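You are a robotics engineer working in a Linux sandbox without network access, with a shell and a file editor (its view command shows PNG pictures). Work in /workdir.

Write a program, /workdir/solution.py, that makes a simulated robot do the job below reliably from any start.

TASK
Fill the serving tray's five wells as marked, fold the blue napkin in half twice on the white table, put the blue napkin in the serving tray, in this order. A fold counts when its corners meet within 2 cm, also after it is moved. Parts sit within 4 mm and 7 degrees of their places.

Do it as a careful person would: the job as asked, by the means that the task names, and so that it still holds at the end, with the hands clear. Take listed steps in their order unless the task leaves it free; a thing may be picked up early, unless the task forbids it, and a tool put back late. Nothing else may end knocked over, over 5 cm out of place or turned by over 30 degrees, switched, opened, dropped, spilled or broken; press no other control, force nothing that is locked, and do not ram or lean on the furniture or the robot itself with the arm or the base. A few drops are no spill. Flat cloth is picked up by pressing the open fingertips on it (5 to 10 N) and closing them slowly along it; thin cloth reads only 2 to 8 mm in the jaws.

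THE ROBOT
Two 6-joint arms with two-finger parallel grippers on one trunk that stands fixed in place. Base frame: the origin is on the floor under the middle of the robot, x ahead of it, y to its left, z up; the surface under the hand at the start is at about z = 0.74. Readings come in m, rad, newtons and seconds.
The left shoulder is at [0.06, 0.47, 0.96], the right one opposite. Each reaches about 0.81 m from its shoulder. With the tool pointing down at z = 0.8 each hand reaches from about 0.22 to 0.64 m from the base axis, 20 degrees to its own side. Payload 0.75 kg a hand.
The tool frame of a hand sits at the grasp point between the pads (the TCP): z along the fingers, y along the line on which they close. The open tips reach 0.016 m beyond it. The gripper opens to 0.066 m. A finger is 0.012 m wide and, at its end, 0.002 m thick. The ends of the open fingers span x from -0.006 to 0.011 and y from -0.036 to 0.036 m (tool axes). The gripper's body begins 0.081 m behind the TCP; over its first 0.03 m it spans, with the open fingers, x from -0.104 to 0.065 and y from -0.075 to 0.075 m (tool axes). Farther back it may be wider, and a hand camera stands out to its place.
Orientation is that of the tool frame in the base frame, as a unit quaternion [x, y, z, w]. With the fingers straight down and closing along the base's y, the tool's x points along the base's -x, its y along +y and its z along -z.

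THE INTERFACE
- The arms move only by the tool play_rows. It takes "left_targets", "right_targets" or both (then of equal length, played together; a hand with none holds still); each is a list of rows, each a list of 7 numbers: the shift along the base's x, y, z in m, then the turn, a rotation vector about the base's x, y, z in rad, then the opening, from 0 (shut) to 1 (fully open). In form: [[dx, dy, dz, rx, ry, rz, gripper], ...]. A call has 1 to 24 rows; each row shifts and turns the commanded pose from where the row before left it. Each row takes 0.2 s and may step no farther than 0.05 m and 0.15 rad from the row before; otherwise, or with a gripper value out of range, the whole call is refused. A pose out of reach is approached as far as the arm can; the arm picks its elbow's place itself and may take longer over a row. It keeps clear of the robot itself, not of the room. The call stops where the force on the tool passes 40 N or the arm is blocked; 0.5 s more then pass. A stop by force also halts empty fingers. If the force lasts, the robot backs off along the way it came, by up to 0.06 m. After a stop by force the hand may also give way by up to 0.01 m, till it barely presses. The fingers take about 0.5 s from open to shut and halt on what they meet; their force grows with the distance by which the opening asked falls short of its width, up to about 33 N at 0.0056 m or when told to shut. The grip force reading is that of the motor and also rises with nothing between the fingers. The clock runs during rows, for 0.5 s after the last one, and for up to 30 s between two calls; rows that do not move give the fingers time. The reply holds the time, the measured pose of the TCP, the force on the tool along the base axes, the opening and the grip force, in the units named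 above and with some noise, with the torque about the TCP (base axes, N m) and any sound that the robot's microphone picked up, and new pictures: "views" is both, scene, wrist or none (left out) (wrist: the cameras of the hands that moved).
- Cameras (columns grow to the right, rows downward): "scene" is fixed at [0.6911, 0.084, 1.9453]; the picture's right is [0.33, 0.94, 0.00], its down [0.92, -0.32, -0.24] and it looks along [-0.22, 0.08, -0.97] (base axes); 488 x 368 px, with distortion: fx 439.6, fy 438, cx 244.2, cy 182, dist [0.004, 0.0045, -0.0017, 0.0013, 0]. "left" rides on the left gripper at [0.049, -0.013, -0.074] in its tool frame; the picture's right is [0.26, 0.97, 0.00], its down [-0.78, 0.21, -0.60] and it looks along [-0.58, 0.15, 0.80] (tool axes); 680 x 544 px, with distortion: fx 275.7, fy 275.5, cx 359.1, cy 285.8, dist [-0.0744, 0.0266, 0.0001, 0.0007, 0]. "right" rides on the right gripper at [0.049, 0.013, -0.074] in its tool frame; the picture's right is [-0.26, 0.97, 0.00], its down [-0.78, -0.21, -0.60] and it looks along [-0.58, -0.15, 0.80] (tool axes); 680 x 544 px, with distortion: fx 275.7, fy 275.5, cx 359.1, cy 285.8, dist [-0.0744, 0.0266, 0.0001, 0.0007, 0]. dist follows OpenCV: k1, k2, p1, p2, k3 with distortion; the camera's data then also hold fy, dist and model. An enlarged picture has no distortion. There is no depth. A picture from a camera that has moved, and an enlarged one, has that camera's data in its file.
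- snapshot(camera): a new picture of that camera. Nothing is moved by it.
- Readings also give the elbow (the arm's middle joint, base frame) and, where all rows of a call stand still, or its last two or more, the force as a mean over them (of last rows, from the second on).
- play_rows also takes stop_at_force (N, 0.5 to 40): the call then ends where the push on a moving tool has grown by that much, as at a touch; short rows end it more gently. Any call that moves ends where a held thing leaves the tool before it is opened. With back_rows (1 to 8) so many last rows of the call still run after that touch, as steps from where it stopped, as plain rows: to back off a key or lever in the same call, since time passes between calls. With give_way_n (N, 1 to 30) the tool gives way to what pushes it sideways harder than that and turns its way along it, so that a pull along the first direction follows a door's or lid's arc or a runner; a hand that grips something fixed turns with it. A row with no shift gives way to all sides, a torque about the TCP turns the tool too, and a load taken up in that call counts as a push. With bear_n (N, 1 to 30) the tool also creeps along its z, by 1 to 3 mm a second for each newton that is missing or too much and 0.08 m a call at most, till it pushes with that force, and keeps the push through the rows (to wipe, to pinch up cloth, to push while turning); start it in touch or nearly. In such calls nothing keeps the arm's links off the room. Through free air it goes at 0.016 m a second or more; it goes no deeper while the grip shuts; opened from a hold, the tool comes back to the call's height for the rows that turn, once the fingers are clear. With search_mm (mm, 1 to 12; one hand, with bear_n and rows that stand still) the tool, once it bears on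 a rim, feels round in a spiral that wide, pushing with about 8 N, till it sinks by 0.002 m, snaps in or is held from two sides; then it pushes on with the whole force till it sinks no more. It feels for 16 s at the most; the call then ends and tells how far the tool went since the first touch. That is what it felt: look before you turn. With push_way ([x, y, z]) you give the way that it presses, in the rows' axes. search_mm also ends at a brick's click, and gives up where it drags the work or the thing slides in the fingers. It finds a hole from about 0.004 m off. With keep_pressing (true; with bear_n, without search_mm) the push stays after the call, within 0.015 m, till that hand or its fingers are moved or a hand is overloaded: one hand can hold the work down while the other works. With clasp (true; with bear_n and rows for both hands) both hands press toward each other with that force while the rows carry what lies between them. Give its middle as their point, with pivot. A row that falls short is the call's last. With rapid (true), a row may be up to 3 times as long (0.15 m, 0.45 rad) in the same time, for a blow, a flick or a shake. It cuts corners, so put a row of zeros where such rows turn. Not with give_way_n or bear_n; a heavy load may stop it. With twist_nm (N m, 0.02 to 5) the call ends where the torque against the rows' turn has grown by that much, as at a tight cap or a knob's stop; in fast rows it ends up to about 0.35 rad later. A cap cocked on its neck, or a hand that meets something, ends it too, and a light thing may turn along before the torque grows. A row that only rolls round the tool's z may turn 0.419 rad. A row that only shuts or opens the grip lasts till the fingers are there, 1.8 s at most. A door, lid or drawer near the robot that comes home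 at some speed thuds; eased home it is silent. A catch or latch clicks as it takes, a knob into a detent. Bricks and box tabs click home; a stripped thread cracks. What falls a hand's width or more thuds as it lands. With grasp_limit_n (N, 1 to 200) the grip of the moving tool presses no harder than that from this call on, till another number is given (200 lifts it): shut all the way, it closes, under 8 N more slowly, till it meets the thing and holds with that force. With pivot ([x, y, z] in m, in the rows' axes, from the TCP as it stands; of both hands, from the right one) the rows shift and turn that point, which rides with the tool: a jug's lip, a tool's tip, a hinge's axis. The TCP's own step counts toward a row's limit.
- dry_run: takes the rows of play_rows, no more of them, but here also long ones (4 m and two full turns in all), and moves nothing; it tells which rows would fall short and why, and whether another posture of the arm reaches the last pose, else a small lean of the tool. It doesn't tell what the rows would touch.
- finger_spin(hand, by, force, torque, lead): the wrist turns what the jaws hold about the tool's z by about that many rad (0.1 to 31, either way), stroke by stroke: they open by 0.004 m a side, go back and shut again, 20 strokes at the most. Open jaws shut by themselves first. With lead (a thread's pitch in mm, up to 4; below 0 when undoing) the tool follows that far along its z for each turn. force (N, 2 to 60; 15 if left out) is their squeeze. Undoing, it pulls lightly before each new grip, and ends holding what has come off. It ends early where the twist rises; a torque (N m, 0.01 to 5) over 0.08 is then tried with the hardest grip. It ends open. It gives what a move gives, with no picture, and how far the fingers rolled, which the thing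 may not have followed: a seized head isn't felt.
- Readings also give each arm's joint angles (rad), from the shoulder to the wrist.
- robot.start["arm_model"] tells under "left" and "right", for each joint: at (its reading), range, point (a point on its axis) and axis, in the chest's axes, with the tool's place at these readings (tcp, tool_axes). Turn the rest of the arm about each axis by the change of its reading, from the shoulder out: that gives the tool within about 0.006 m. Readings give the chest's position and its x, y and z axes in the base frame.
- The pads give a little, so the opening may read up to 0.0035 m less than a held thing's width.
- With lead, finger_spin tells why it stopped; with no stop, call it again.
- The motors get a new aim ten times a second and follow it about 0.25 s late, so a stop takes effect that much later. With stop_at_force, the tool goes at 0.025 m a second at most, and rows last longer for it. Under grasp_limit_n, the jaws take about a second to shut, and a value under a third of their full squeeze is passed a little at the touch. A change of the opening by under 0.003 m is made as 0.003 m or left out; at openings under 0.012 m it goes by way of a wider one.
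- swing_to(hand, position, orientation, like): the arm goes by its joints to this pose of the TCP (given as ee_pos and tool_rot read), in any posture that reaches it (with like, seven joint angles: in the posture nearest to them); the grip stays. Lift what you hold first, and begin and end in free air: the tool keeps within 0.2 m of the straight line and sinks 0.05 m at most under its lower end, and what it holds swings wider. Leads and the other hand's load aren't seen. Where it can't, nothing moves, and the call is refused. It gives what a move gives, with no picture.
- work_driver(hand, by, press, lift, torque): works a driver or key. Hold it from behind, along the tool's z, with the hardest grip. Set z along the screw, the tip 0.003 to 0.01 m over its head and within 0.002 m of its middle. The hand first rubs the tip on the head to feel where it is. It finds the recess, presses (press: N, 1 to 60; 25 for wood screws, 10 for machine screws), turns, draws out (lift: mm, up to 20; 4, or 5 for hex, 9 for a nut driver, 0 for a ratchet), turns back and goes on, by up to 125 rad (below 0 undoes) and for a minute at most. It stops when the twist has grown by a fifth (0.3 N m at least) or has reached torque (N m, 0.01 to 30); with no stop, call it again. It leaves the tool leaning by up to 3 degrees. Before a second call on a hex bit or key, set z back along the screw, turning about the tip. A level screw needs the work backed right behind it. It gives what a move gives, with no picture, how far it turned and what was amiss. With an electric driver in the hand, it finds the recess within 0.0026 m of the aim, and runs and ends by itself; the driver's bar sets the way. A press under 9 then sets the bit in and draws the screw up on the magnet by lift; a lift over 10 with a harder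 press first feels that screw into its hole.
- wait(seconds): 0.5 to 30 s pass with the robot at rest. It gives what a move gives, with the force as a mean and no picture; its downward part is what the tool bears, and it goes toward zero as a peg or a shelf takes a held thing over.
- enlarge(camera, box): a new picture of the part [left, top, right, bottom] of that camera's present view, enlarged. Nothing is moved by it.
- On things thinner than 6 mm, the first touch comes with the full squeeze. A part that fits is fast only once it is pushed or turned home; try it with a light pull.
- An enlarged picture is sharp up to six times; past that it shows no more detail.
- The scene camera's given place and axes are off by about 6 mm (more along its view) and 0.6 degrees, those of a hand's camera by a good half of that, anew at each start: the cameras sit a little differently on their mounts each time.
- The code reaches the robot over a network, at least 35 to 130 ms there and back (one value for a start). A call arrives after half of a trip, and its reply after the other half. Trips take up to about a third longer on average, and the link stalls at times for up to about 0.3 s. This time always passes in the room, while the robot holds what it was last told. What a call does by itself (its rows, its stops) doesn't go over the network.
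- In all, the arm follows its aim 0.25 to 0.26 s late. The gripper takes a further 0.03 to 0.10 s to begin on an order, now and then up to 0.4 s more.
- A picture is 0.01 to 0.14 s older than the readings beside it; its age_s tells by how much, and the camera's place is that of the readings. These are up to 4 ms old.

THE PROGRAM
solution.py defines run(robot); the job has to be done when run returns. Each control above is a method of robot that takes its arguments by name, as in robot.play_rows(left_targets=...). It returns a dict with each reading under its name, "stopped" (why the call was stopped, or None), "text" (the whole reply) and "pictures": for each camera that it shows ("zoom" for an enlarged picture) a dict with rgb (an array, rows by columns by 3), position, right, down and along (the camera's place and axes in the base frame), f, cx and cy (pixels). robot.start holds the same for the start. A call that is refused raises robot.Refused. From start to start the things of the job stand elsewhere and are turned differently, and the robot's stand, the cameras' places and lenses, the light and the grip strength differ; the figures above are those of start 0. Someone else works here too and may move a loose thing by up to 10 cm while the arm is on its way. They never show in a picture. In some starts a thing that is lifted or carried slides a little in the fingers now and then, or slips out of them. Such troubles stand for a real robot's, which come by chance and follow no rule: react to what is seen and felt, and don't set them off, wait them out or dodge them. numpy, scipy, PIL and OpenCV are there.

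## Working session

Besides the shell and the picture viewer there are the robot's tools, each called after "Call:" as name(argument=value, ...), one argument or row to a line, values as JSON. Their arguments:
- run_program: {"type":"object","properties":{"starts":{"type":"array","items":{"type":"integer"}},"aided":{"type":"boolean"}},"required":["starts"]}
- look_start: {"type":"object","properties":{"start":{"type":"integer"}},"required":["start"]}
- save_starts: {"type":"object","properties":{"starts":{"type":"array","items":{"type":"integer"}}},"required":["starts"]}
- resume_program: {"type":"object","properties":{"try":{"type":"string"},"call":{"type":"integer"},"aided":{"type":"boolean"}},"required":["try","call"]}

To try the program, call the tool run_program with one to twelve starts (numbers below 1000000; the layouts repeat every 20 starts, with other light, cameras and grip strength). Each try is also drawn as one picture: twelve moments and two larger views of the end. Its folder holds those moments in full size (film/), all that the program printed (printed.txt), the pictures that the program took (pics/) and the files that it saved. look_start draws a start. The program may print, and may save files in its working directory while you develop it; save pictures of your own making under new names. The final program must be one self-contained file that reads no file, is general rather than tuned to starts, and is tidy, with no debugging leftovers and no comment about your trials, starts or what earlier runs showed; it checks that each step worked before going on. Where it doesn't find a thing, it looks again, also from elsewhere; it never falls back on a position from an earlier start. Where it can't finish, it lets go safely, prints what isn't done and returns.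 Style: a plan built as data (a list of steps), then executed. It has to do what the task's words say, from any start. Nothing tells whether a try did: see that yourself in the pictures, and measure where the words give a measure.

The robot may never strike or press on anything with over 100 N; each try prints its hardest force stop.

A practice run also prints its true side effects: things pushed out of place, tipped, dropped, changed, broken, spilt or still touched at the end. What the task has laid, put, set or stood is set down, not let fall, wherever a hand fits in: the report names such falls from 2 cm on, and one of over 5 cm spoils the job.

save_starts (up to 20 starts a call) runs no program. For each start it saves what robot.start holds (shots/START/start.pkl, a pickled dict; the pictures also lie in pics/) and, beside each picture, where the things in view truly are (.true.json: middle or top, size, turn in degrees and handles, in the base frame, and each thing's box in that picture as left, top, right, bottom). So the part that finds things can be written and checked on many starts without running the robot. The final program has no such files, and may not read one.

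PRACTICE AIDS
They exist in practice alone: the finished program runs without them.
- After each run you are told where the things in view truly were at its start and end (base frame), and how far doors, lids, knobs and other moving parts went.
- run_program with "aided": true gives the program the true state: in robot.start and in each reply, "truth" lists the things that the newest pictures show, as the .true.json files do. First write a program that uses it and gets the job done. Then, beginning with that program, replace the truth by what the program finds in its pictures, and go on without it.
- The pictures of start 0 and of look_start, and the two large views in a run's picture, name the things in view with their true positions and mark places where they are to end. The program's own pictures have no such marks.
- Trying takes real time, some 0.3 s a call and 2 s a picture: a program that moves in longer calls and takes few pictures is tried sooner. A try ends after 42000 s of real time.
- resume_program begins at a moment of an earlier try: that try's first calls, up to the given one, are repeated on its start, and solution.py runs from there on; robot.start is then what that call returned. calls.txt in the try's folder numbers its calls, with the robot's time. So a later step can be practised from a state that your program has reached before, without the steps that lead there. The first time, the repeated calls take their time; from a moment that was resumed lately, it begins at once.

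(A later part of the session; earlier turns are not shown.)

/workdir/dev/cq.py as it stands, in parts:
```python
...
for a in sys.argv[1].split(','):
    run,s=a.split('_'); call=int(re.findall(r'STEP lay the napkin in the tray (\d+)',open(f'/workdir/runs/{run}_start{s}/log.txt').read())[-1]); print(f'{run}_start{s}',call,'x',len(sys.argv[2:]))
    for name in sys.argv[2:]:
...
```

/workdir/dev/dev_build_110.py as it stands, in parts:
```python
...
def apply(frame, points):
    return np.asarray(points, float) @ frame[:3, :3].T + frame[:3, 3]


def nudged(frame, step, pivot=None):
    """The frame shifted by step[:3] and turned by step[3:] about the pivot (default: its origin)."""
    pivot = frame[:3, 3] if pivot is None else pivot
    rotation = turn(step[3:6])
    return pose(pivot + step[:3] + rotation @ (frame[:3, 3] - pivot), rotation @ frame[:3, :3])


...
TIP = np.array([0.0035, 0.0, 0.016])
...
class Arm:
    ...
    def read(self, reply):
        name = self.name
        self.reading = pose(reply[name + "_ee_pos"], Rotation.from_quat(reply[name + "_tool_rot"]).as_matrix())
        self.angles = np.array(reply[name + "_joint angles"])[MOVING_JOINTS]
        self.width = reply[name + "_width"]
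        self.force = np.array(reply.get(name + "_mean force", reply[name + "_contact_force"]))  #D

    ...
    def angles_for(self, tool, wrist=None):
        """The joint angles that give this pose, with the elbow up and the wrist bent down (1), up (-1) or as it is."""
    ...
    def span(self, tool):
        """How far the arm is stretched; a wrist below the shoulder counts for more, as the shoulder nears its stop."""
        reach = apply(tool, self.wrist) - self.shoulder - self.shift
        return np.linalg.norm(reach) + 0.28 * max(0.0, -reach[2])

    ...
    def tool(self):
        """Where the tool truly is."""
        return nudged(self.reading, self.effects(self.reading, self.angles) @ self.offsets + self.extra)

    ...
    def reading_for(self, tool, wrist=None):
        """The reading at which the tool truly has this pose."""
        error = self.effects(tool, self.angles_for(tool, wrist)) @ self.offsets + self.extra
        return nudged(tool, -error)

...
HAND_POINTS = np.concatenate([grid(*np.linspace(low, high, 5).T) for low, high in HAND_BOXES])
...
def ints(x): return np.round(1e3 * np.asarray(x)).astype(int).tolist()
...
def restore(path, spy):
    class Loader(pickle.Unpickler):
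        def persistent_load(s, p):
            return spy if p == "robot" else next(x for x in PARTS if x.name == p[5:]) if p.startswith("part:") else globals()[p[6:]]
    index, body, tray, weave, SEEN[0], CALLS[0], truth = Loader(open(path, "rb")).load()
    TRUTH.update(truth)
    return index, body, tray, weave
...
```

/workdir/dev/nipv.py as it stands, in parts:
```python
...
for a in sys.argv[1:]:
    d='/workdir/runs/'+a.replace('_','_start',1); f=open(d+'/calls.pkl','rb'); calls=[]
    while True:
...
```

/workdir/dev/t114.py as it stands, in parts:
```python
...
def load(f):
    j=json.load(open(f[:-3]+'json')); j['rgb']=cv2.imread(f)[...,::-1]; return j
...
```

```bash
cd /workdir && cp dev/dev_build_110.py solution.py && python3 dev/t112.py 110_301 110_309 110_328 110_345 110_354 110_357 110_358 110_370 110_375 110_528 110_529 110_534; cp dev/solution_108.py solution.py; ls runs | grep -E '^(10[4-9]|11)' | tr '\n' ' '; sed -n 1,57p src/z_dev.py | cut -c1-260; sed -n 90,140p src/z_dev.py | cut -c1-260
```

```text
104_start354 105_start374 106_start427 107_start427 108_start512 108_start513 108_start514 108_start515 108_start516 108_start517 108_start518 108_start519 108_start520 108_start521 108_start522 108_start527 109_start523 109_start524 109_start525 109_start526 109_start528 109_start529 109_start530 109_start531 109_start534 109_start547 110_start301 110_start309 110_start328 110_start345 110_start354 110_start357 110_start358 110_start370 110_start375 110_start528 110_start529 110_start534 

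# ---- development aids
import time, os, pickle
np.set_printoptions(precision=1, suppress=True, linewidth=200)
T0 = time.time()
CALLS = [0]
TRUTH = {}
LOG = open("log.txt", "w") if "runs" in os.getcwd() else None
def say(*a): print(*a, file=LOG, flush=True)
def note(*a): say("   ", *a)
def trace(body, reply, plans):
    odd = [l for l in reply["text"].split("\n") if not l.startswith(("left_", "right_", "chest", "t:")) and "joints allow" not in l]
    o = f'[{CALLS[0]}] t={reply["t"]:.1f} ({time.time()-T0:.0f})'
    for arm in plans: o += f' | {arm.name[0]} {1e3*arm.tool[:3,3]} e{1e3*gap(arm.aim,arm.reading)[:3]} F{arm.force.round()} w{1e3*arm.width:.1f}'
    say(o, *odd, reply["stopped"] or "")
class Spy:
    def __init__(s, robot):
        s._r = robot; s.start = robot.start; s.Refused = robot.Refused; s.log = [("start", {}, robot.start)]; s._see(robot.start)
    def _see(s, r):
        seen = set()
        for t in r.get("truth") or []:
            if t["name"] not in seen: TRUTH[t["name"]] = t; seen.add(t["name"])
    def __getattr__(s, name):
        def call(**k):
            r = getattr(s._r, name)(**k); CALLS[0] += 1; s._see(r)
            if LOG: pickle.dump((name, k, {a: b for a, b in r.items() if a != "pictures"}), open("calls.pkl", "ab"))
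            return r
        return call
def keep(kind, view, part, top, across=None, path="kept.pkl"):
    if LOG or path != "kept.pkl": pickle.dump(dict(kind=kind, call=CALLS[0], part=part.name, camera=view.camera.copy(), top=top, across=across, hidden=cv2.imencode(".png", view.hidden)[1], truth=next((t for n, t in TRUTH.items() if part.name in n and "label" n
def nap(tag=""):
    t = TRUTH.get("blue napkin")
    if t is None: return
    c = np.array(t["own_corners"]); d = lambda i, j: round(1e3 * np.linalg.norm(c[i] - c[j]))
    say("    NAPKIN", tag, (1e3 * c).round().astype(int).tolist(), t["top_z"], t["lies_open"], "d03 d12 d01 d23 d02 d13", d(0, 3), d(1, 2), d(0, 1), d(2, 3), d(0, 2), d(1, 3)); return c
def start_number():
    import re
    return int(re.search(r"start(\d+)", os.getcwd()).group(1))
V = {}
SEEN = [np.eye(3)[:2]]
def corners(): return np.array(TRUTH["blue napkin"]["own_corners"])
def seen_corners():
    c = corners(); return np.c_[np.c_[c[:, :2], np.ones(4)] @ SEEN[0].T, c[:, 2]]
def similar(a, b):
    a, b = a @ [1, 1j], b @ [1, 1j]; k = np.vdot(a - a.mean(), b - b.mean()) / np.vdot(a - a.mean(), a - a.mean()); t = b.mean() - k * a.mean()
    return np.array([[k.real, -k.imag, t.real], [k.imag, k.real, t.imag]])
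def map_truth(weave):
    if not TRUTH: return
    seen = weave.at(HALF_SIDE * np.array([-1, -1, 1, 1]), HALF_SIDE * np.array([1, -1, -1, 1]))[:, :2]
    SEEN[0] = similar(corners()[:, :2], seen)
    note("truth map residual", 1e3 * (seen_corners()[:, :2] - seen).ravel())
def ints(x): return np.round(1e3 * np.asarray(x)).astype(int).tolist()
def state(tag, arm, goal, frame):
    if not TRUTH: return
    axes = frame[:3, :3].T
    say("AT", tag, "tip off", ints(axes @ (lower_tip(arm) - goal)), "corners from goal", ints((seen_corners() - on_table(goal)) @ axes.T), "top", TRUTH["blue napkin"]["top_z"], "w", round(1e3 * arm.width, 1))
def drive(robot, variant, skip=lambda step: False):
    """The whole plan, or a queued job (dev/jobs/START_*.json: run, call, V, do) from a checkpoint."""
    import glob, json
    s = start_number(); spy = Spy(robot); plan = make_plan(); first = 0; job = None
    V.update(json.load(open("/workdir/dev/V.json")))
    if robot.start["t"] > 0:
        for f in sorted(glob.glob(f"/workdir/dev/jobs/{s}_*.json")):
            try: os.rename(f, f + ".taken"); job = json.load(open(f + ".taken")); break
            except OSError: pass
        first, body, tray, weave = restore(f"/workdir/runs/{job['run']}_start{s}/ck_{job['call']}.pkl", spy)
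        plan = [step._replace(things=(weave,)) if step.things and isinstance(step.things[0], Weave) else step for step in plan]
        V.update(job["V"]); say("JOB", job)
        if job.get("do"): return globals()[job["do"]](body, tray, weave)
    else:
        if LOG: pickle.dump(robot.start, open("start.pkl", "wb"))
        body, tray, weave = Body(spy), Tray(), plan[6].things[0]; V.update(variant(s))
    say("VARIANT", V)
    for index, step in list(enumerate(plan))[first:(job or {}).get("until")]:
        if not job and skip(step): continue
        say("STEP", step.what, CALLS[0])
        if LOG and not job: checkpoint(f"ck_{CALLS[0]}.pkl", index, body, tray, weave)
        try: step.action(body, tray, *step.things)
        except Trouble as t:
            if step.action is not fill_well: raise
            say("TROUBLE", t)
    say("DONE")
```

View /workdir/dev/t.png

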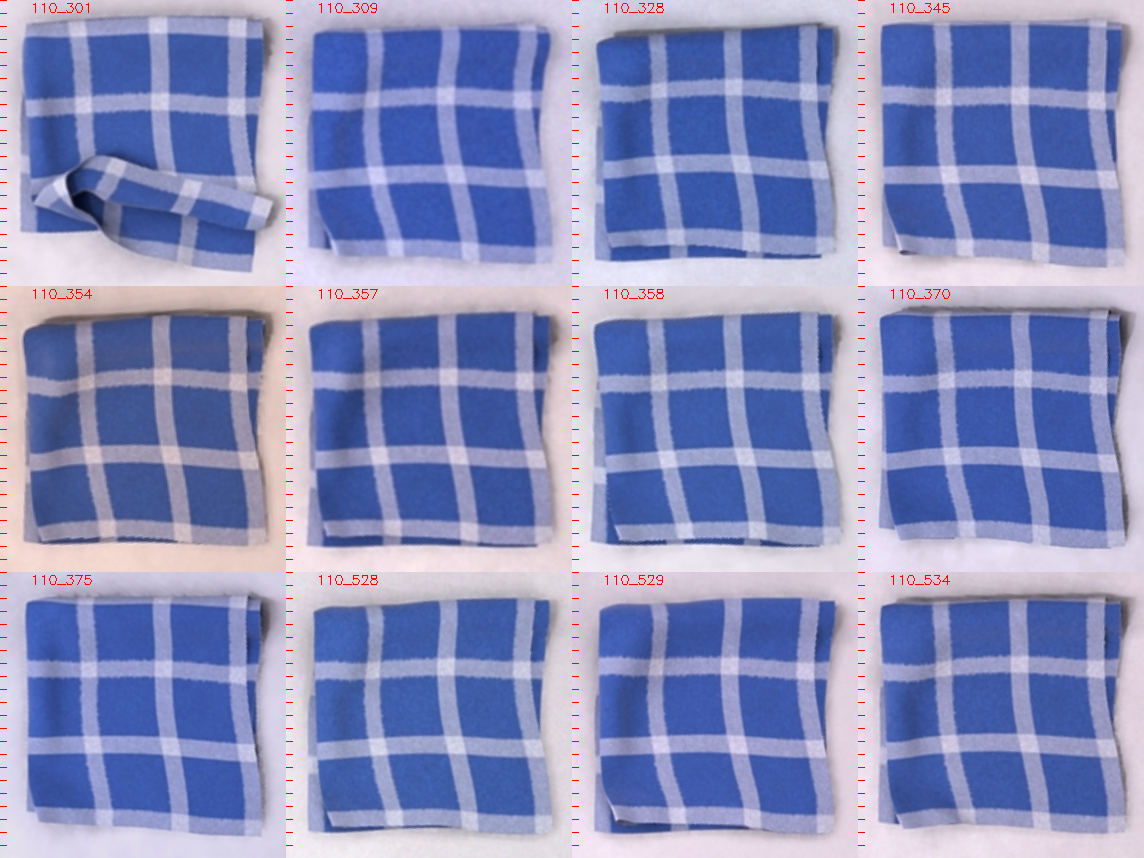

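```bash
cd /workdir && ls src && grep -n "^def \|^class \|^    def " src/a_*.py src/b_*.py | cut -c1-150 | head -90; grep -n "def leaning" -B1 -A22 src/b_*.py; grep -n "HAND_BOXES" -A4 src/b_*.py | head -30; grep -n "def hand_points" -A10 src/*.py; grep -n "def pointing_down" -A6 src/*.py; grep -n "def tip_at" -A4 src/*.py
```

```text
a_geom.py
b_arm.py
c_cloth_see.py
d_tray_see.py
e_fill.py
f_fold.py
g_carry.py
z_dev.py
src/a_geom.py:20:def turn(vector):
src/a_geom.py:24:def turn_vector(matrix):
src/a_geom.py:28:def pose(position=(0, 0, 0), axes=None):
src/a_geom.py:36:def inverse(frame):
src/a_geom.py:40:def apply(frame, points):
src/a_geom.py:44:def nudged(frame, step, pivot=None):
src/a_geom.py:51:def gap(frame, other):
src/a_geom.py:56:def unit(vectors):
src/a_geom.py:60:def heading(vector):
src/a_geom.py:64:def level(angle):
src/a_geom.py:68:def wrap(angle):
src/a_geom.py:72:def pointing_down(yaw, lean=0.0):
src/a_geom.py:77:def grid(*axes):
src/a_geom.py:83:class View:
src/a_geom.py:86:    def __init__(self, picture):
src/a_geom.py:99:    def project(self, points, camera=None):
src/a_geom.py:103:    def pixels(self, local):
src/a_geom.py:113:    def on_plane(self, pixels, height, camera=None):
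src/a_geom.py:120:    def sees(self, pixels, margin=3):
src/a_geom.py:125:    def colour(self, pixels, blur=0.7):
src/a_geom.py:131:def sample(image, pixels):
src/a_geom.py:139:class Edges:
src/a_geom.py:146:    def __init__(self, points=(), tangents=(), looks=()):
src/a_geom.py:150:    def __len__(self):
src/a_geom.py:153:    def __add__(self, other):
src/a_geom.py:157:    def __getitem__(self, index):
src/a_geom.py:160:    def moved(self, frame):
src/a_geom.py:164:    def line(start, end, look, count):
src/a_geom.py:170:    def circle(middle, radius, look, count):
src/a_geom.py:175:    def in_picture(self, view, camera):
src/a_geom.py:182:def likeness(view, left, right, looks):
src/a_geom.py:193:def locate_edges(view, edges, camera, radius):
src/a_geom.py:211:class Fit:
src/a_geom.py:218:    def __init__(self, view, edges_at, camera_at, guess, radii=(8, 5, 3, 3)):
src/a_geom.py:238:def best_camera(view, edges, camera, pivot, steps, width):
src/b_arm.py:14:class Trouble(Exception):
src/b_arm.py:18:def finger_outlines(width):
src/b_arm.py:22:def finger_edges(width):
src/b_arm.py:31:class Arm:
src/b_arm.py:41:    def __init__(self, name, start):
src/b_arm.py:62:    def read(self, reply):
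src/b_arm.py:69:    def restart(self, command):
src/b_arm.py:73:    def correct(self):
src/b_arm.py:77:    def lead(self, angles):
src/b_arm.py:85:    def rows(self, plan, plain):
src/b_arm.py:108:    def kinematics(self, angles):
src/b_arm.py:119:    def angles_for(self, tool, wrist=None):
src/b_arm.py:136:    def bring(self, angles, joints, point, target):
src/b_arm.py:145:    def wrist_way(self, angles, wrist_angles, tips):
src/b_arm.py:153:    def way_between(self, start, end, step):
src/b_arm.py:162:    def route(self, tools, step):
src/b_arm.py:169:    def span(self, tool):
src/b_arm.py:175:    def shift(self):
src/b_arm.py:179:    def bearing(self, point):
src/b_arm.py:182:    def reaches(self, tool, spare=0.0):
src/b_arm.py:188:    def leaning(self, tool, axis=None, spare=0.0):
src/b_arm.py:197:    def effects(self, reading, angles):
src/b_arm.py:204:    def tool(self):
src/b_arm.py:209:    def aim_tool(self):
src/b_arm.py:213:    def reading_for(self, tool, wrist=None):
src/b_arm.py:218:    def find_mount(self, view):
src/b_arm.py:229:    def view(self, picture):
src/b_arm.py:245:    def widen_doubt(self, share):
src/b_arm.py:249:    def take_bearings(self, view, edges_from, loose=0.0):
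src/b_arm.py:285:def between(start, end, share):
src/b_arm.py:289:def straight(start, end, step):
src/b_arm.py:296:def raised(tool, height):
src/b_arm.py:300:def tip_at(point, axes):
src/b_arm.py:305:class Body:
src/b_arm.py:308:    def __init__(self, robot):
src/b_arm.py:318:    def play(self, ways, openings=None, **options):
src/b_arm.py:355:    def move(self, goals, openings=None, step=0.04, rest=0, **options):
src/b_arm.py:360:    def glide(self, arm, tools, step, **options):
src/b_arm.py:370:    def swing(self, arm, reading, wrist):
src/b_arm.py:382:    def swing_joints(self, arm, angles):
src/b_arm.py:397:    def grip(self, openings, rows=1, **options):
src/b_arm.py:400:    def travel(self, goals, openings=None, **options):
src/b_arm.py:408:    def ease(self, arm, point, target, step=0.006, **options):
src/b_arm.py:420:    def hand_view(self, arm):
src/b_arm.py:426:    def scene_view(self, points=None):
187-
188:    def leaning(self, tool, axis=None, spare=0.0):
189-        """This pose, leant about the fingertips (and about the axis, if given) just enough to be in reach."""
190-        tip = apply(tool, TIP)
191-        axis = np.cross(UP, level(self.bearing(tip))) if axis is None else axis
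192-        options = [nudged(tool, np.r_[0, 0, 0, axis * angle * way], tip)
193-                   for angle in np.arange(0, 1.0, 0.01) for way in (1, -1)]
194-        fitting = [option for option in options if self.span(option) <= LONGEST_SPAN - spare]
195-        return fitting[0] if fitting else min(options, key=self.span)
196-
197-    def effects(self, reading, angles):
198-        """How each of the offsets shifts and turns the tool."""
199-        axes = np.kron(np.eye(2), reading[:3, :3])
200-        about_up = np.r_[np.cross(UP, reading[:3, 3] - [0.5, 0.1, 0]), UP]
201-        return np.c_[self.kinematics(angles)[1], axes, np.eye(6)[:, :3], about_up]
202-
203-    @property
204-    def tool(self):
205-        """Where the tool truly is."""
206-        return nudged(self.reading, self.effects(self.reading, self.angles) @ self.offsets + self.extra)
207-
208-    @property
209-    def aim_tool(self):
210-        """Where the tool would truly be, had it reached its aim."""
src/e_fill.py:31:def hand_points(opening):
src/e_fill.py-32-    """Points on the hand, in the tool's frame."""
src/e_fill.py-33-    return np.r_[HAND_POINTS, finger_points(opening)]
src/e_fill.py-34-
src/e_fill.py-35-
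src/e_fill.py-36-def cruising(arm, tool):
src/e_fill.py-37-    """This pose, raised if need be till the hand clears all that stands on the table."""
src/e_fill.py-38-    return arm.leaning(raised(tool, max(0.0, CRUISE_Z - tool[2, 3])), spare=0.008)
src/e_fill.py-39-
src/e_fill.py-40-
src/e_fill.py-41-def parked(arm, place):
src/a_geom.py:72:def pointing_down(yaw, lean=0.0):
src/a_geom.py-73-    """Tool axes with the hand camera facing along yaw and the fingers leaning that way."""
src/a_geom.py-74-    return turn(UP * yaw) @ turn([0, -lean, 0]) @ np.diag([-1.0, 1.0, -1.0])
src/a_geom.py-75-
src/a_geom.py-76-
src/a_geom.py-77-def grid(*axes):
src/a_geom.py-78-    return np.stack(np.meshgrid(*axes, indexing="ij"), -1).reshape(-1, len(axes))
src/b_arm.py:300:def tip_at(point, axes):
src/b_arm.py-301-    """The tool pose that puts the middle between the fingertips at this point."""
src/b_arm.py-302-    return pose(point - axes[:3, :3] @ TIP, axes)
src/b_arm.py-303-
src/b_arm.py-304-
```

```bash
cd /workdir && awk '/STEP fold the napkin in half again/,/STEP lay the/' runs/110_start345/log.txt | cut -c1-235 | tail -32; ls dev/jobs | grep -v taken
```

```text
[171] t=354.8 (672) | r [356.6  62.5 759.2] e[-5.2 15.2  1.2] F[1. 6. 7.] w2.0 
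    closed right [-1.9 15.   1.3] [ 1.4 -1.1  1.2] WIDTH 2.0
    NAPKIN closed [[521, 88, 761], [514, -259, 741], [514, -261, 742], [506, 78, 768]] 0.768 0.49 d03 d12 d01 d23 d02 d13 19 2 348 340 350 338
    hands 61 [-118, 3, -5] [-108.  -38.  -23.] [-78.  24.  99.]
[172] t=356.2 (681) | r [363.9  42.4 786.1] e[ 3.1 -8.7 -7.9] F[ 3.  7. -6.] w2.0 
    test lift 2.0
[173] t=357.7 (691) | r [362.1  42.6 797.1] e[ 3.3 -8.8 -7.1] F[ 0. -1. -6.] w2.0 | l [476.3  74.8 800.2] e[-1.7 -0.8 -0.8] F[ 7. -4. -6.] w2.0 
    hands 61 [-111, -17, -6] [-113.  -39.  -17.] [-62.  28.  84.]
[174] t=360.2 (708) | r [361.2 132.3 932.3] e[ 2.8 -6.6 -3.7] F[ -4. -14.  -1.] w2.0 | l [474.8 158.3 941.2] e[-3.5 -1.   0.3] F[ 9. -5. -2.] w2.0 
    hands 62 [-110, -11, -12] [-127.  -55.   -5.] [-36.  54.  53.]
AT drawn tip off [-37, 220, 189] corners from goal [[-1, 249, 195], [-1, 4, 1], [0, 1, 2], [-15, 236, 208]] top 0.948 w 2.0
    yaw 6.131127880397542 1.9325403784842627
[177] t=363.6 (730) | r [380.2 -24.9 820.5] e[ 6.1 -6.7 -6.6] F[ 4.  9. -5.] w2.0 | l [491.3  34.2 820.6] e[-2.9 -0.8 -0.4] F[-8.  6.  4.] w2.0 
    hands 71 [-109, -44, -3] [-120.  -36.   -2.] [-74.  18.  89.]
[178] t=365.0 (738) | r [377.8 -44.9 807.6] e[ 1.1 -4.  -0.5] F[ 5.  7. -4.] w2.0 | l [494.9  10.5 797.6] e[-1.9  0.4  0.6] F[-10.   8.   4.] w2.0 
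    hands 70 [-115, -40, 7] [-121.  -36.   -0.] [-92.  16. 106.]
[179] t=366.9 (750) | r [380.9 -70.2 782.4] e[ 1.5 -3.4  0.4] F[1. 0. 2.] w2.0 | l [499.1 -20.7 765.8] e[-0.7 -1.9  0.8] F[-9. 10.  5.] w2.0 
    hands 65 [-116, -34, 13] [-123.  -35.    5.] [-114.   16.  128.]
AT laid tip off [-31, 39, 14] corners from goal [[2, 71, 21], [4, 5, 1], [5, 3, 2], [-11, 56, 33]] top 0.777 w 2.0
[180] t=368.4 (759) | r [395.4 -89.7 778.7] e[ 1.4 -2.1 -4.5] F[ 4.  6. -6.] w43.7 
    NAPKIN opened [[539, -2, 762], [547, -65, 741], [548, -67, 742], [528, -17, 773]] 0.777 0.25 d03 d12 d01 d23 d02 d13 22 2 67 62 69 61
[181] t=370.4 (770) | r [397.5 -91.9 855.9] e[ 3.3 -4.2 -7.4] F[-0. -0. -4.] w43.7 
[182] t=373.9 (785) | r [ 243.6 -508.3  997.1] e[ 3.5 -8.2 -2.8] F[-3.  2. -3.] w43.7 
[183] t=375.3 (793) | l [503.4 -34.1 780.5] e[ 0.7  2.8 -2.3] F[-10.  10.   4.] w46.0 
    NAPKIN opened [[540, -2, 766], [548, -62, 741], [548, -65, 742], [527, -13, 767]] 0.77 0.25 d03 d12 d01 d23 d02 d13 17 3 65 61 68 59
[184] t=377.6 (802) | l [506.7 -81.4 860.7] e[-0.1 -0.5 -0.8] F[ 3. -2. -5.] w46.0 
SPREAD left off 24 [[10, -20, 1], [0, 2, 1], [0, -2, 2], [-2, -23, 1]] at [544, -60] top 0.761 0.27
[185] t=379.6 (804) | l [478.4 157.6 940.2] e[ 0.1 -1.8 -0.7] F[10. -4. -2.] w46.0 
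[186] t=383.3 (806) | l [ 361.2  250.3 1000. ] e[1.2 0.  0.2] F[ 8. -5.  1.] w46.0 
[187] t=387.1 (808) | l [240.3 557.9 999.4] e[ 0.6 -2.1 -0.4] F[-5. -2. -4.] w46.0 | r [ 241.1 -501.4  999.3] e[ 1.  -1.3 -0.6] F[ 5. -3.  0.] w43.7 
    square [187, 189]
STEP lay the napkin in the tray 189
```

```bash
cd /workdir && sed -n 1,16p src/b_arm.py; sed -n 31,187p src/b_arm.py; sed -n 318,358p src/b_arm.py; sed -n 400,407p src/b_arm.py; grep -n "HAND_BOXES =" -A5 src/e_fill.py; sed -n 66,68p src/z_dev.py
```

```text
# ---------------------------------------------------------------- the arms

FULL_OPENING, THINNEST_HOLD = 0.066, 0.0009
TIP = np.array([0.0035, 0.0, 0.016])
FINGER_OUTLINE = np.array([[0.01593, 0.01748, -0.02], [0.00856, 0.0005, 0.01757],
                           [-0.00134, 0.00007, 0.01647], [-0.02433, 0.00638, -0.048]])
FINGER_LOOK = (1.0, 0.9, 0.9, 0.0)
MOVING_JOINTS = [0, 1, 3, 4, 5, 6]
LONGEST_SPAN = 0.586


class Trouble(Exception):
    """A step did not work out."""

class Arm:
    """One arm: its kinematics, and what the pictures have shown of how its tool truly lies.

    The error of the readings is put down to offsets of the six joints, of the tool on the wrist, and of the whole arm
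    in the scene camera's frame. Each fitted hand picture refines these offsets.
    """

    SPREAD = np.r_[0.012, 0.012, 0.015, 0.03, 0.025, 0.04, [0.001] * 3, 0.004, 0.004, 0.01, 0.015, 0.015, 0.002, 0.012]
    UNEXPLAINED = np.r_[[0.001] * 3, [0.003] * 3]

    def __init__(self, name, start):
        self.name, self.hand = name, 1 if name == "right" else -1
        model = start["arm_model"][name]
        chest = pose(start["chest position"], np.array(start["chest axes"]).T)
        self.joint_points = apply(chest, np.array(model["point"])[MOVING_JOINTS])
        self.joint_axes = unit(np.array(model["axis"])[MOVING_JOINTS] @ chest[:3, :3].T)
        self.rest_angles = np.array(model["at"])[MOVING_JOINTS]
        self.limits = np.array(model["range"])[MOVING_JOINTS]
        self.rest_tool = chest @ pose(model["tcp"], Rotation.from_matrix(np.array(model["tool_axes"]).T).as_matrix())
        self.shoulder = self.joint_points[1]
        self.wrist = apply(inverse(self.rest_tool), self.joint_points[4])
        self.offsets = np.zeros(len(self.SPREAD))
        self.covariance = np.diag(self.SPREAD ** 2)
        self.extra = np.zeros(6)
        self.read(start)
        self.senses = np.zeros(6)
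        self.restart(nudged(self.reading, 0.85 * self.lead(self.angles)))
        self.opening = min(self.width, FULL_OPENING)
        self.mount = inverse(self.reading) @ View(start["pictures"][name]).camera
        self.mount_share = 0.5

    def read(self, reply):
        name = self.name
        self.reading = pose(reply[name + "_ee_pos"], Rotation.from_quat(reply[name + "_tool_rot"]).as_matrix())
        self.angles = np.array(reply[name + "_joint angles"])[MOVING_JOINTS]
        self.width = reply[name + "_width"]
        self.force = np.array(reply.get(name + "_mean force", reply[name + "_contact_force"]))  #D

    def restart(self, command):
        """Takes note that the robot holds this command and has come to rest."""
        self.command, self.aim, self.trim = command, self.reading, np.zeros(6)

    def correct(self):
        """Takes what the arm has fallen short of its aim as something to make up for in the next short moves."""
        self.trim, self.aim = self.trim + gap(self.reading, self.aim), self.reading

    def lead(self, angles):
        """How far the command has to be ahead of the reading to make up for weight and for the joints' friction."""
        tool, slopes = self.kinematics(angles)
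        lever = -slopes[2] - np.cross(slopes[3:].T, tool[:3, :3] @ self.wrist)[:, 2]
        sag = [0, 3.02 * lever[1] - 0.23, 0.98 * lever[2] + 0.21, 0, 0.04 - 2.24 * slopes[2, 4], 0]
        slack = np.array([0.25, 0.03 + 1.46 * lever[1], 0.47, 0.12, 0.08, 0.32])
        return slopes @ np.radians(0.9 * slack * self.senses - sag)

    def rows(self, plan, plain):
        """The rows of play_rows for a list of readings with their openings, and the command after each of them.

        Plain rows keep the lead as it is. A row that moves the fingers gets a small shift, or it would wait for them.
        """
        rows, commands, aim, angles, opening = [], [self.command], self.aim, self.angles_for(self.aim), self.opening
        for reading, width in plan:
            if plain:
                command = nudged(reading, gap(self.aim, self.command))
            else:
                before, angles = angles, self.angles_for(reading)
                self.senses = np.clip(self.senses + wrap(angles - before) / 0.001, -1, 1)
                self.trim *= np.exp(-np.linalg.norm(gap(aim, reading)[:3]) / 0.1)
                command = nudged(reading, self.lead(angles) + self.trim)
            step = gap(commands[-1], command)
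            if len(plan) > 2 and width != opening and np.linalg.norm(step[:2]) < 0.00095:
                step[:2] += unit(reading[:2, 0]) * np.copysign(0.001, step[:2] @ reading[:2, 0])
            step /= max(1.0, np.linalg.norm(step[:3]) / 0.0495, np.linalg.norm(step[3:]) / 0.148)
            rows.append([*step.tolist(), float(np.clip(width / FULL_OPENING, 0, 1))])
            commands.append(nudged(commands[-1], step))
            aim, opening = reading, width
        return rows, commands[1:]

    def kinematics(self, angles):
        """The tool's pose at these joint angles, and how it moves with each of them."""
        frame, axes, points = np.eye(4), [], []
        for axis, point, change in zip(self.joint_axes, self.joint_points, angles - self.rest_angles):
            axes.append(frame[:3, :3] @ axis)
            points.append(apply(frame, point))
            rotation = cv2.Rodrigues(axis * change)[0]
            frame = frame @ pose(point - rotation @ point, rotation)
        tool = frame @ self.rest_tool
        return tool, np.r_[np.cross(axes, tool[:3, 3] - points).T, np.transpose(axes)]

    def angles_for(self, tool, wrist=None):
        """The joint angles that give this pose, with the elbow up and the wrist bent down (1), up (-1) or as it is."""
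        reach = apply(tool, self.wrist) - self.shoulder
        rest_reach = self.joint_points[4] - self.shoulder
        swing = wrap(heading(reach) - heading(rest_reach)) * self.joint_axes[0, 2]
        angles = np.r_[self.rest_angles[0] + swing, 0.3, 1.6, 0.0, 1.2, 0.0]
        angles[5] = turn_vector(tool[:3, :3] @ self.kinematics(angles)[0][:3, :3].T) @ self.kinematics(angles)[1][3:, 5]
        for _ in range(14):
            reached, slopes = self.kinematics(angles)
            step = np.linalg.solve(slopes.T @ slopes + 1e-5 * np.eye(6), slopes.T @ gap(reached, tool))
            angles = angles + step / max(1.0, 2.5 * abs(step).max())
            if abs(step).max() < 2e-4:
                break
        if angles[4] * (wrist or self.angles[4]) < 0:
            angles[3:] = angles[3:] * [1, -1, 1] + [np.pi, 0, np.pi]
        return np.r_[angles[:3], wrap(angles[3:])]

    def bring(self, angles, joints, point, target):
        """Changes these three of the angles till the point, given in the tool's frame, is at the target."""
        for _ in range(5):
            tool, slopes = self.kinematics(angles)
            moves = slopes[:3, joints] + np.cross(slopes[3:, joints].T, tool[:3, :3] @ point).T
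            missing = target - apply(tool, point)
            angles[joints] += np.linalg.solve(moves.T @ moves + 1e-5 * np.eye(3), moves.T @ missing)
        return self.kinematics(angles)[0]

    def wrist_way(self, angles, wrist_angles, tips):
        """Readings that take the fingertips through these points while the wrist turns evenly to these angles."""
        angles, way = angles.copy(), []
        for tip, wrist in zip(tips, np.linspace(angles[3:], wrist_angles, len(tips) + 1)[1:]):
            angles[3:] = wrist
            way.append(self.bring(angles, [0, 1, 2], TIP, tip))
        return way

    def way_between(self, start, end, step):
        """Poses on the straight way from after start up to end; a wide turn goes round as the wrist allows."""
        way, angles = [start], [self.angles_for(tool) for tool in (start, end)]
        stages = int(abs(angles[1][5] - angles[0][5]) // 1.8) * 2
        for share in np.arange(1, stages) / max(stages, 1):
            turned = self.kinematics(angles[0] + share * (angles[1] - angles[0]))[0]
            way += straight(way[-1], pose(between(start, end, share)[:3, 3], turned), step)
        return way[1:] + straight(way[-1], end, step)

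    def route(self, tools, step):
        """Readings that lead through these true poses."""
        way = [self.aim]
        for tool in tools:
            way += self.way_between(way[-1], self.reading_for(tool), step)
        return way[1:]

    def span(self, tool):
        """How far the arm is stretched; a wrist below the shoulder counts for more, as the shoulder nears its stop."""
        reach = apply(tool, self.wrist) - self.shoulder - self.shift
        return np.linalg.norm(reach) + 0.28 * max(0.0, -reach[2])

    @property
    def shift(self):
        """Where the base's origin lies by the scene camera's reckoning."""
        return self.offsets[12:15]

    def bearing(self, point):
        return heading(point - self.shoulder)

    def reaches(self, tool, spare=0.0):
        if self.span(tool) > LONGEST_SPAN - spare:
            return False
        angles = self.angles_for(self.reading_for(tool))
        return bool((angles > self.limits[:, 0] + 0.12).all() and (angles < self.limits[:, 1] - 0.12).all())

    def play(self, ways, openings=None, **options):
        """Plays a list of readings for each arm, a row each; returns why the arms stopped early, if they did.

        An arm's opening is one number, reached gradually, or a list with one for each row. Where an arm falls a
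        little short of a row, the remaining rows are played all the same.
        """
        count = max(len(way) for way in ways.values())
        plans = {}
        for arm, way in ways.items():
            opening = (openings or {}).get(arm, arm.opening)
            widths = opening if np.ndim(opening) else np.linspace(arm.opening, opening, count + 1)[1:]
            plans[arm] = list(zip(way + way[-1:] * (count - len(way)), widths))
        done = 0
        while done < count:
            last = min(done + 24, count)
            parts = {arm: arm.rows(plan[done:last], "bear_n" in options) for arm, plan in plans.items()}
            reply = self.robot.play_rows(**{arm.name + "_targets": rows for arm, (rows, _) in parts.items()},
                                         **{key: options[key] for key in options if last == count or key != "views"})
            short = re.search(r"out of reach.*?row (\d+)", reply["text"])
            played = int(short.group(1)) if short else last - done
            done += played
            self.pictures = reply["pictures"]
            for arm in self.arms.values():
                arm.read(reply)
            for arm, plan in plans.items():
                (arm.aim, arm.opening), arm.command = plan[done - 1], parts[arm][1][played - 1]
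            trace(self, reply, plans)
            astray = max(np.linalg.norm(gap(arm.reading, arm.aim)[:3]) for arm in plans)
            for arm in plans:
                if reply["stopped"] or "bear_n" in options or f"{arm.name} hand out of" in reply["text"]:
                    arm.restart(arm.reading)
            if reply["stopped"]:
                return reply["stopped"]
            if short and astray > 0.04:
                raise Trouble("a pose is out of the arm's reach")
        return None

    def move(self, goals, openings=None, step=0.04, rest=0, **options):
        """Moves each arm through its true pose or list of them; the arms start together."""
        ways = {arm: arm.route(goal if isinstance(goal, list) else [goal], step) for arm, goal in goals.items()}
        return self.play({arm: way + way[-1:] * rest for arm, way in ways.items()}, openings, **options)
    def travel(self, goals, openings=None, **options):
        """Moves through free air and notes how far each arm fell short."""
        stopped = self.move(goals, openings, rest=1, **options)
        if stopped:
            raise Trouble(f"an arm was stopped on its way ({stopped})")
        for arm in goals:
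            arm.correct()

12:HAND_BOXES = np.array([[[-0.026, -0.076, -0.098], [0.026, 0.076, -0.068]],
13-                       [[-0.106, -0.023, -0.135], [-0.03, 0.023, -0.092]],
14-                       [[0.02, -0.03, -0.088], [0.066, 0.03, -0.062]],
15-                       [[-0.03, -0.03, -0.23], [0.03, 0.03, -0.098]]])
16-HAND_POINTS = np.concatenate([grid(*np.linspace(low, high, 5).T) for low, high in HAND_BOXES])
17-
def hands(body):
    B = np.r_[HAND_BOXES, [[[-0.027, -0.06, -0.068], [0.027, 0.06, -0.04]]]]; P = np.concatenate([grid(*np.linspace(lo, hi, 5).T) for lo, hi in B]); a, b = body.left.tool, body.right.tool
    note("hands", round(1e3 * min(box_distance(apply(inverse(a) @ b, P), B), box_distance(apply(inverse(b) @ a, P), B))), ints(apply(b, TIP) - apply(a, TIP)), np.degrees(body.left.angles[3:]).round(), np.degrees(body.right.angles[3:]).round())
```

```bash
cd /workdir && cat > dev/t120.py <<'E'
import sys,runpy,pickle,numpy as np,glob,re
m=runpy.run_path('/workdir/dev/dev_build_110.py'); globals().update({k:v for k,v in m.items() if not k.startswith('__')})
for s in sys.argv[1:]:
    d=f'/workdir/runs/110_start{s}'; T=open(d+'/log.txt').read(); call=int(re.findall(r'STEP lay the napkin in the tray (\d+)',T)[-1])
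    import __main__
    _,body,tray,weave=restore(f'{d}/ck_{call}.pkl',None)
    calls=[]; f=open(d+'/calls.pkl','rb')
    while True:
        try: calls.append(pickle.load(f))
        except EOFError: break
    n=int(re.findall(r'\[(\d+)\][^\n]*\n[^\n]*\nAT laid',T)[-1]); r=calls[n-1][2]
    if s==sys.argv[1]: print(np.degrees(body.left.limits).round().tolist())
    for arm in body.arms.values():
        arm.read(r); tool=arm.tool; tip=apply(tool,TIP); fr=weave.frame
        print(s,arm.name,'tip',ints(tip),'z axis',tool[:3,2].round(2).tolist(),'span',round(1e3*arm.span(tool)))
        for back in ((0,20,40) if arm.name=='right' else (0,-15,-30)):
          o=[]
          for tilt in (0,15,30,45):
            t=nudged(tool,np.r_[0,0,0,fr[:3,1]*np.radians(back)],tip); t=nudged(t,np.r_[0,0,0,fr[:3,0]*np.radians(tilt)],tip)
            o.append(f'{round(1e3*arm.span(t))} {np.degrees(arm.angles_for(arm.reading_for(t))[3:]).round().astype(int).tolist()} z{round(1e3*(apply(t,HAND_POINTS)[:,2].min()-0.74))}')
          print('   back',back,' | '.join(o))
E
python3 dev/t120.py 345 375 357
```

```text
[[-175.0, 175.0], [-104.0, 70.0], [2.0, 178.0], [-175.0, 175.0], [-105.0, 126.0], [-175.0, 175.0]]
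345 left tip [504, -32, 755] z axis [0.11, -0.72, -0.68] span 567
   back 0 567 [-123, -35, 4] z16 | 587 [-156, -47, 36] z46 | 620 [-173, -79, 52] z72 | 664 [178, -93, 56] z92
   back -15 545 [-107, -20, -21] z8 | 564 [-162, -30, 31] z37 | 596 [179, -56, 46] z64 | 639 [170, -85, 47] z89
   back -30 531 [-49, -13, -88] z-1 | 546 [-177, -14, 35] z28 | 574 [166, -38, 46] z53 | 613 [162, -74, 40] z72
345 right tip [388, -66, 768] z axis [0.57, 0.38, -0.73] span 393
   back 0 393 [-114, 16, 128] z41 | 373 [-167, 24, -175] z24 | 367 [175, 42, -152] z4 | 376 [167, 61, -140] z-14
   back 20 425 [-1, 16, 16] z67 | 400 [91, 11, -73] z46 | 390 [125, 29, -107] z24 | 397 [131, 50, -113] z-5
   back 40 478 [20, 43, 0] z83 | 452 [49, 36, -30] z55 | 443 [78, 41, -60] z25 | 450 [95, 54, -80] z-5
375 left tip [529, -50, 754] z axis [0.14, -0.71, -0.69] span 574
   back 0 574 [-124, -36, 12] z16 | 595 [-155, -52, 42] z45 | 628 [-170, -81, 56] z71 | 673 [-179, -95, 59] z91
   back -15 553 [-112, -21, -10] z7 | 572 [-162, -34, 38] z36 | 605 [-179, -65, 50] z63 | 648 [173, -87, 51] z88
   back -30 539 [-52, -11, -79] z-2 | 554 [-179, -18, 44] z27 | 584 [170, -43, 49] z51 | 623 [166, -78, 43] z70
375 right tip [412, -91, 766] z axis [0.55, 0.4, -0.74] span 391
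   back 0 391 [-124, 13, 138] z41 | 374 [-178, 24, -164] z23 | 370 [167, 42, -145] z3 | 382 [161, 61, -136] z-15
   back 20 427 [11, 18, 5] z66 | 406 [86, 16, -68] z45 | 400 [117, 32, -99] z23 | 409 [125, 51, -107] z-6
   back 40 484 [23, 46, -3] z81 | 462 [50, 41, -30] z53 | 457 [75, 46, -56] z23 | 467 [91, 58, -74] z-7
357 left tip [519, -44, 753] z axis [0.16, -0.73, -0.67] span 583
   back 0 583 [-124, -35, 16] z13 | 602 [-156, -50, 47] z41 | 634 [-173, -77, 60] z68 | 678 [179, -91, 63] z90
   back -15 563 [-109, -20, -10] z3 | 580 [-162, -32, 40] z32 | 611 [180, -68, 53] z59 | 652 [171, -83, 54] z84
   back -30 550 [-51, -12, -78] z-7 | 563 [-175, -15, 41] z23 | 589 [169, -40, 52] z47 | 627 [164, -74, 47] z66
357 right tip [397, -81, 768] z axis [0.55, 0.4, -0.74] span 401
   back 0 401 [-119, 15, 130] z43 | 384 [-178, 25, -167] z25 | 379 [166, 43, -147] z5 | 390 [161, 62, -137] z-14
   back 20 438 [9, 22, 4] z68 | 416 [81, 18, -66] z47 | 408 [115, 34, -99] z25 | 417 [124, 53, -108] z-4
   back 40 494 [22, 50, -4] z82 | 471 [48, 44, -30] z54 | 465 [73, 48, -56] z24 | 474 [90, 60, -75] z-5
```

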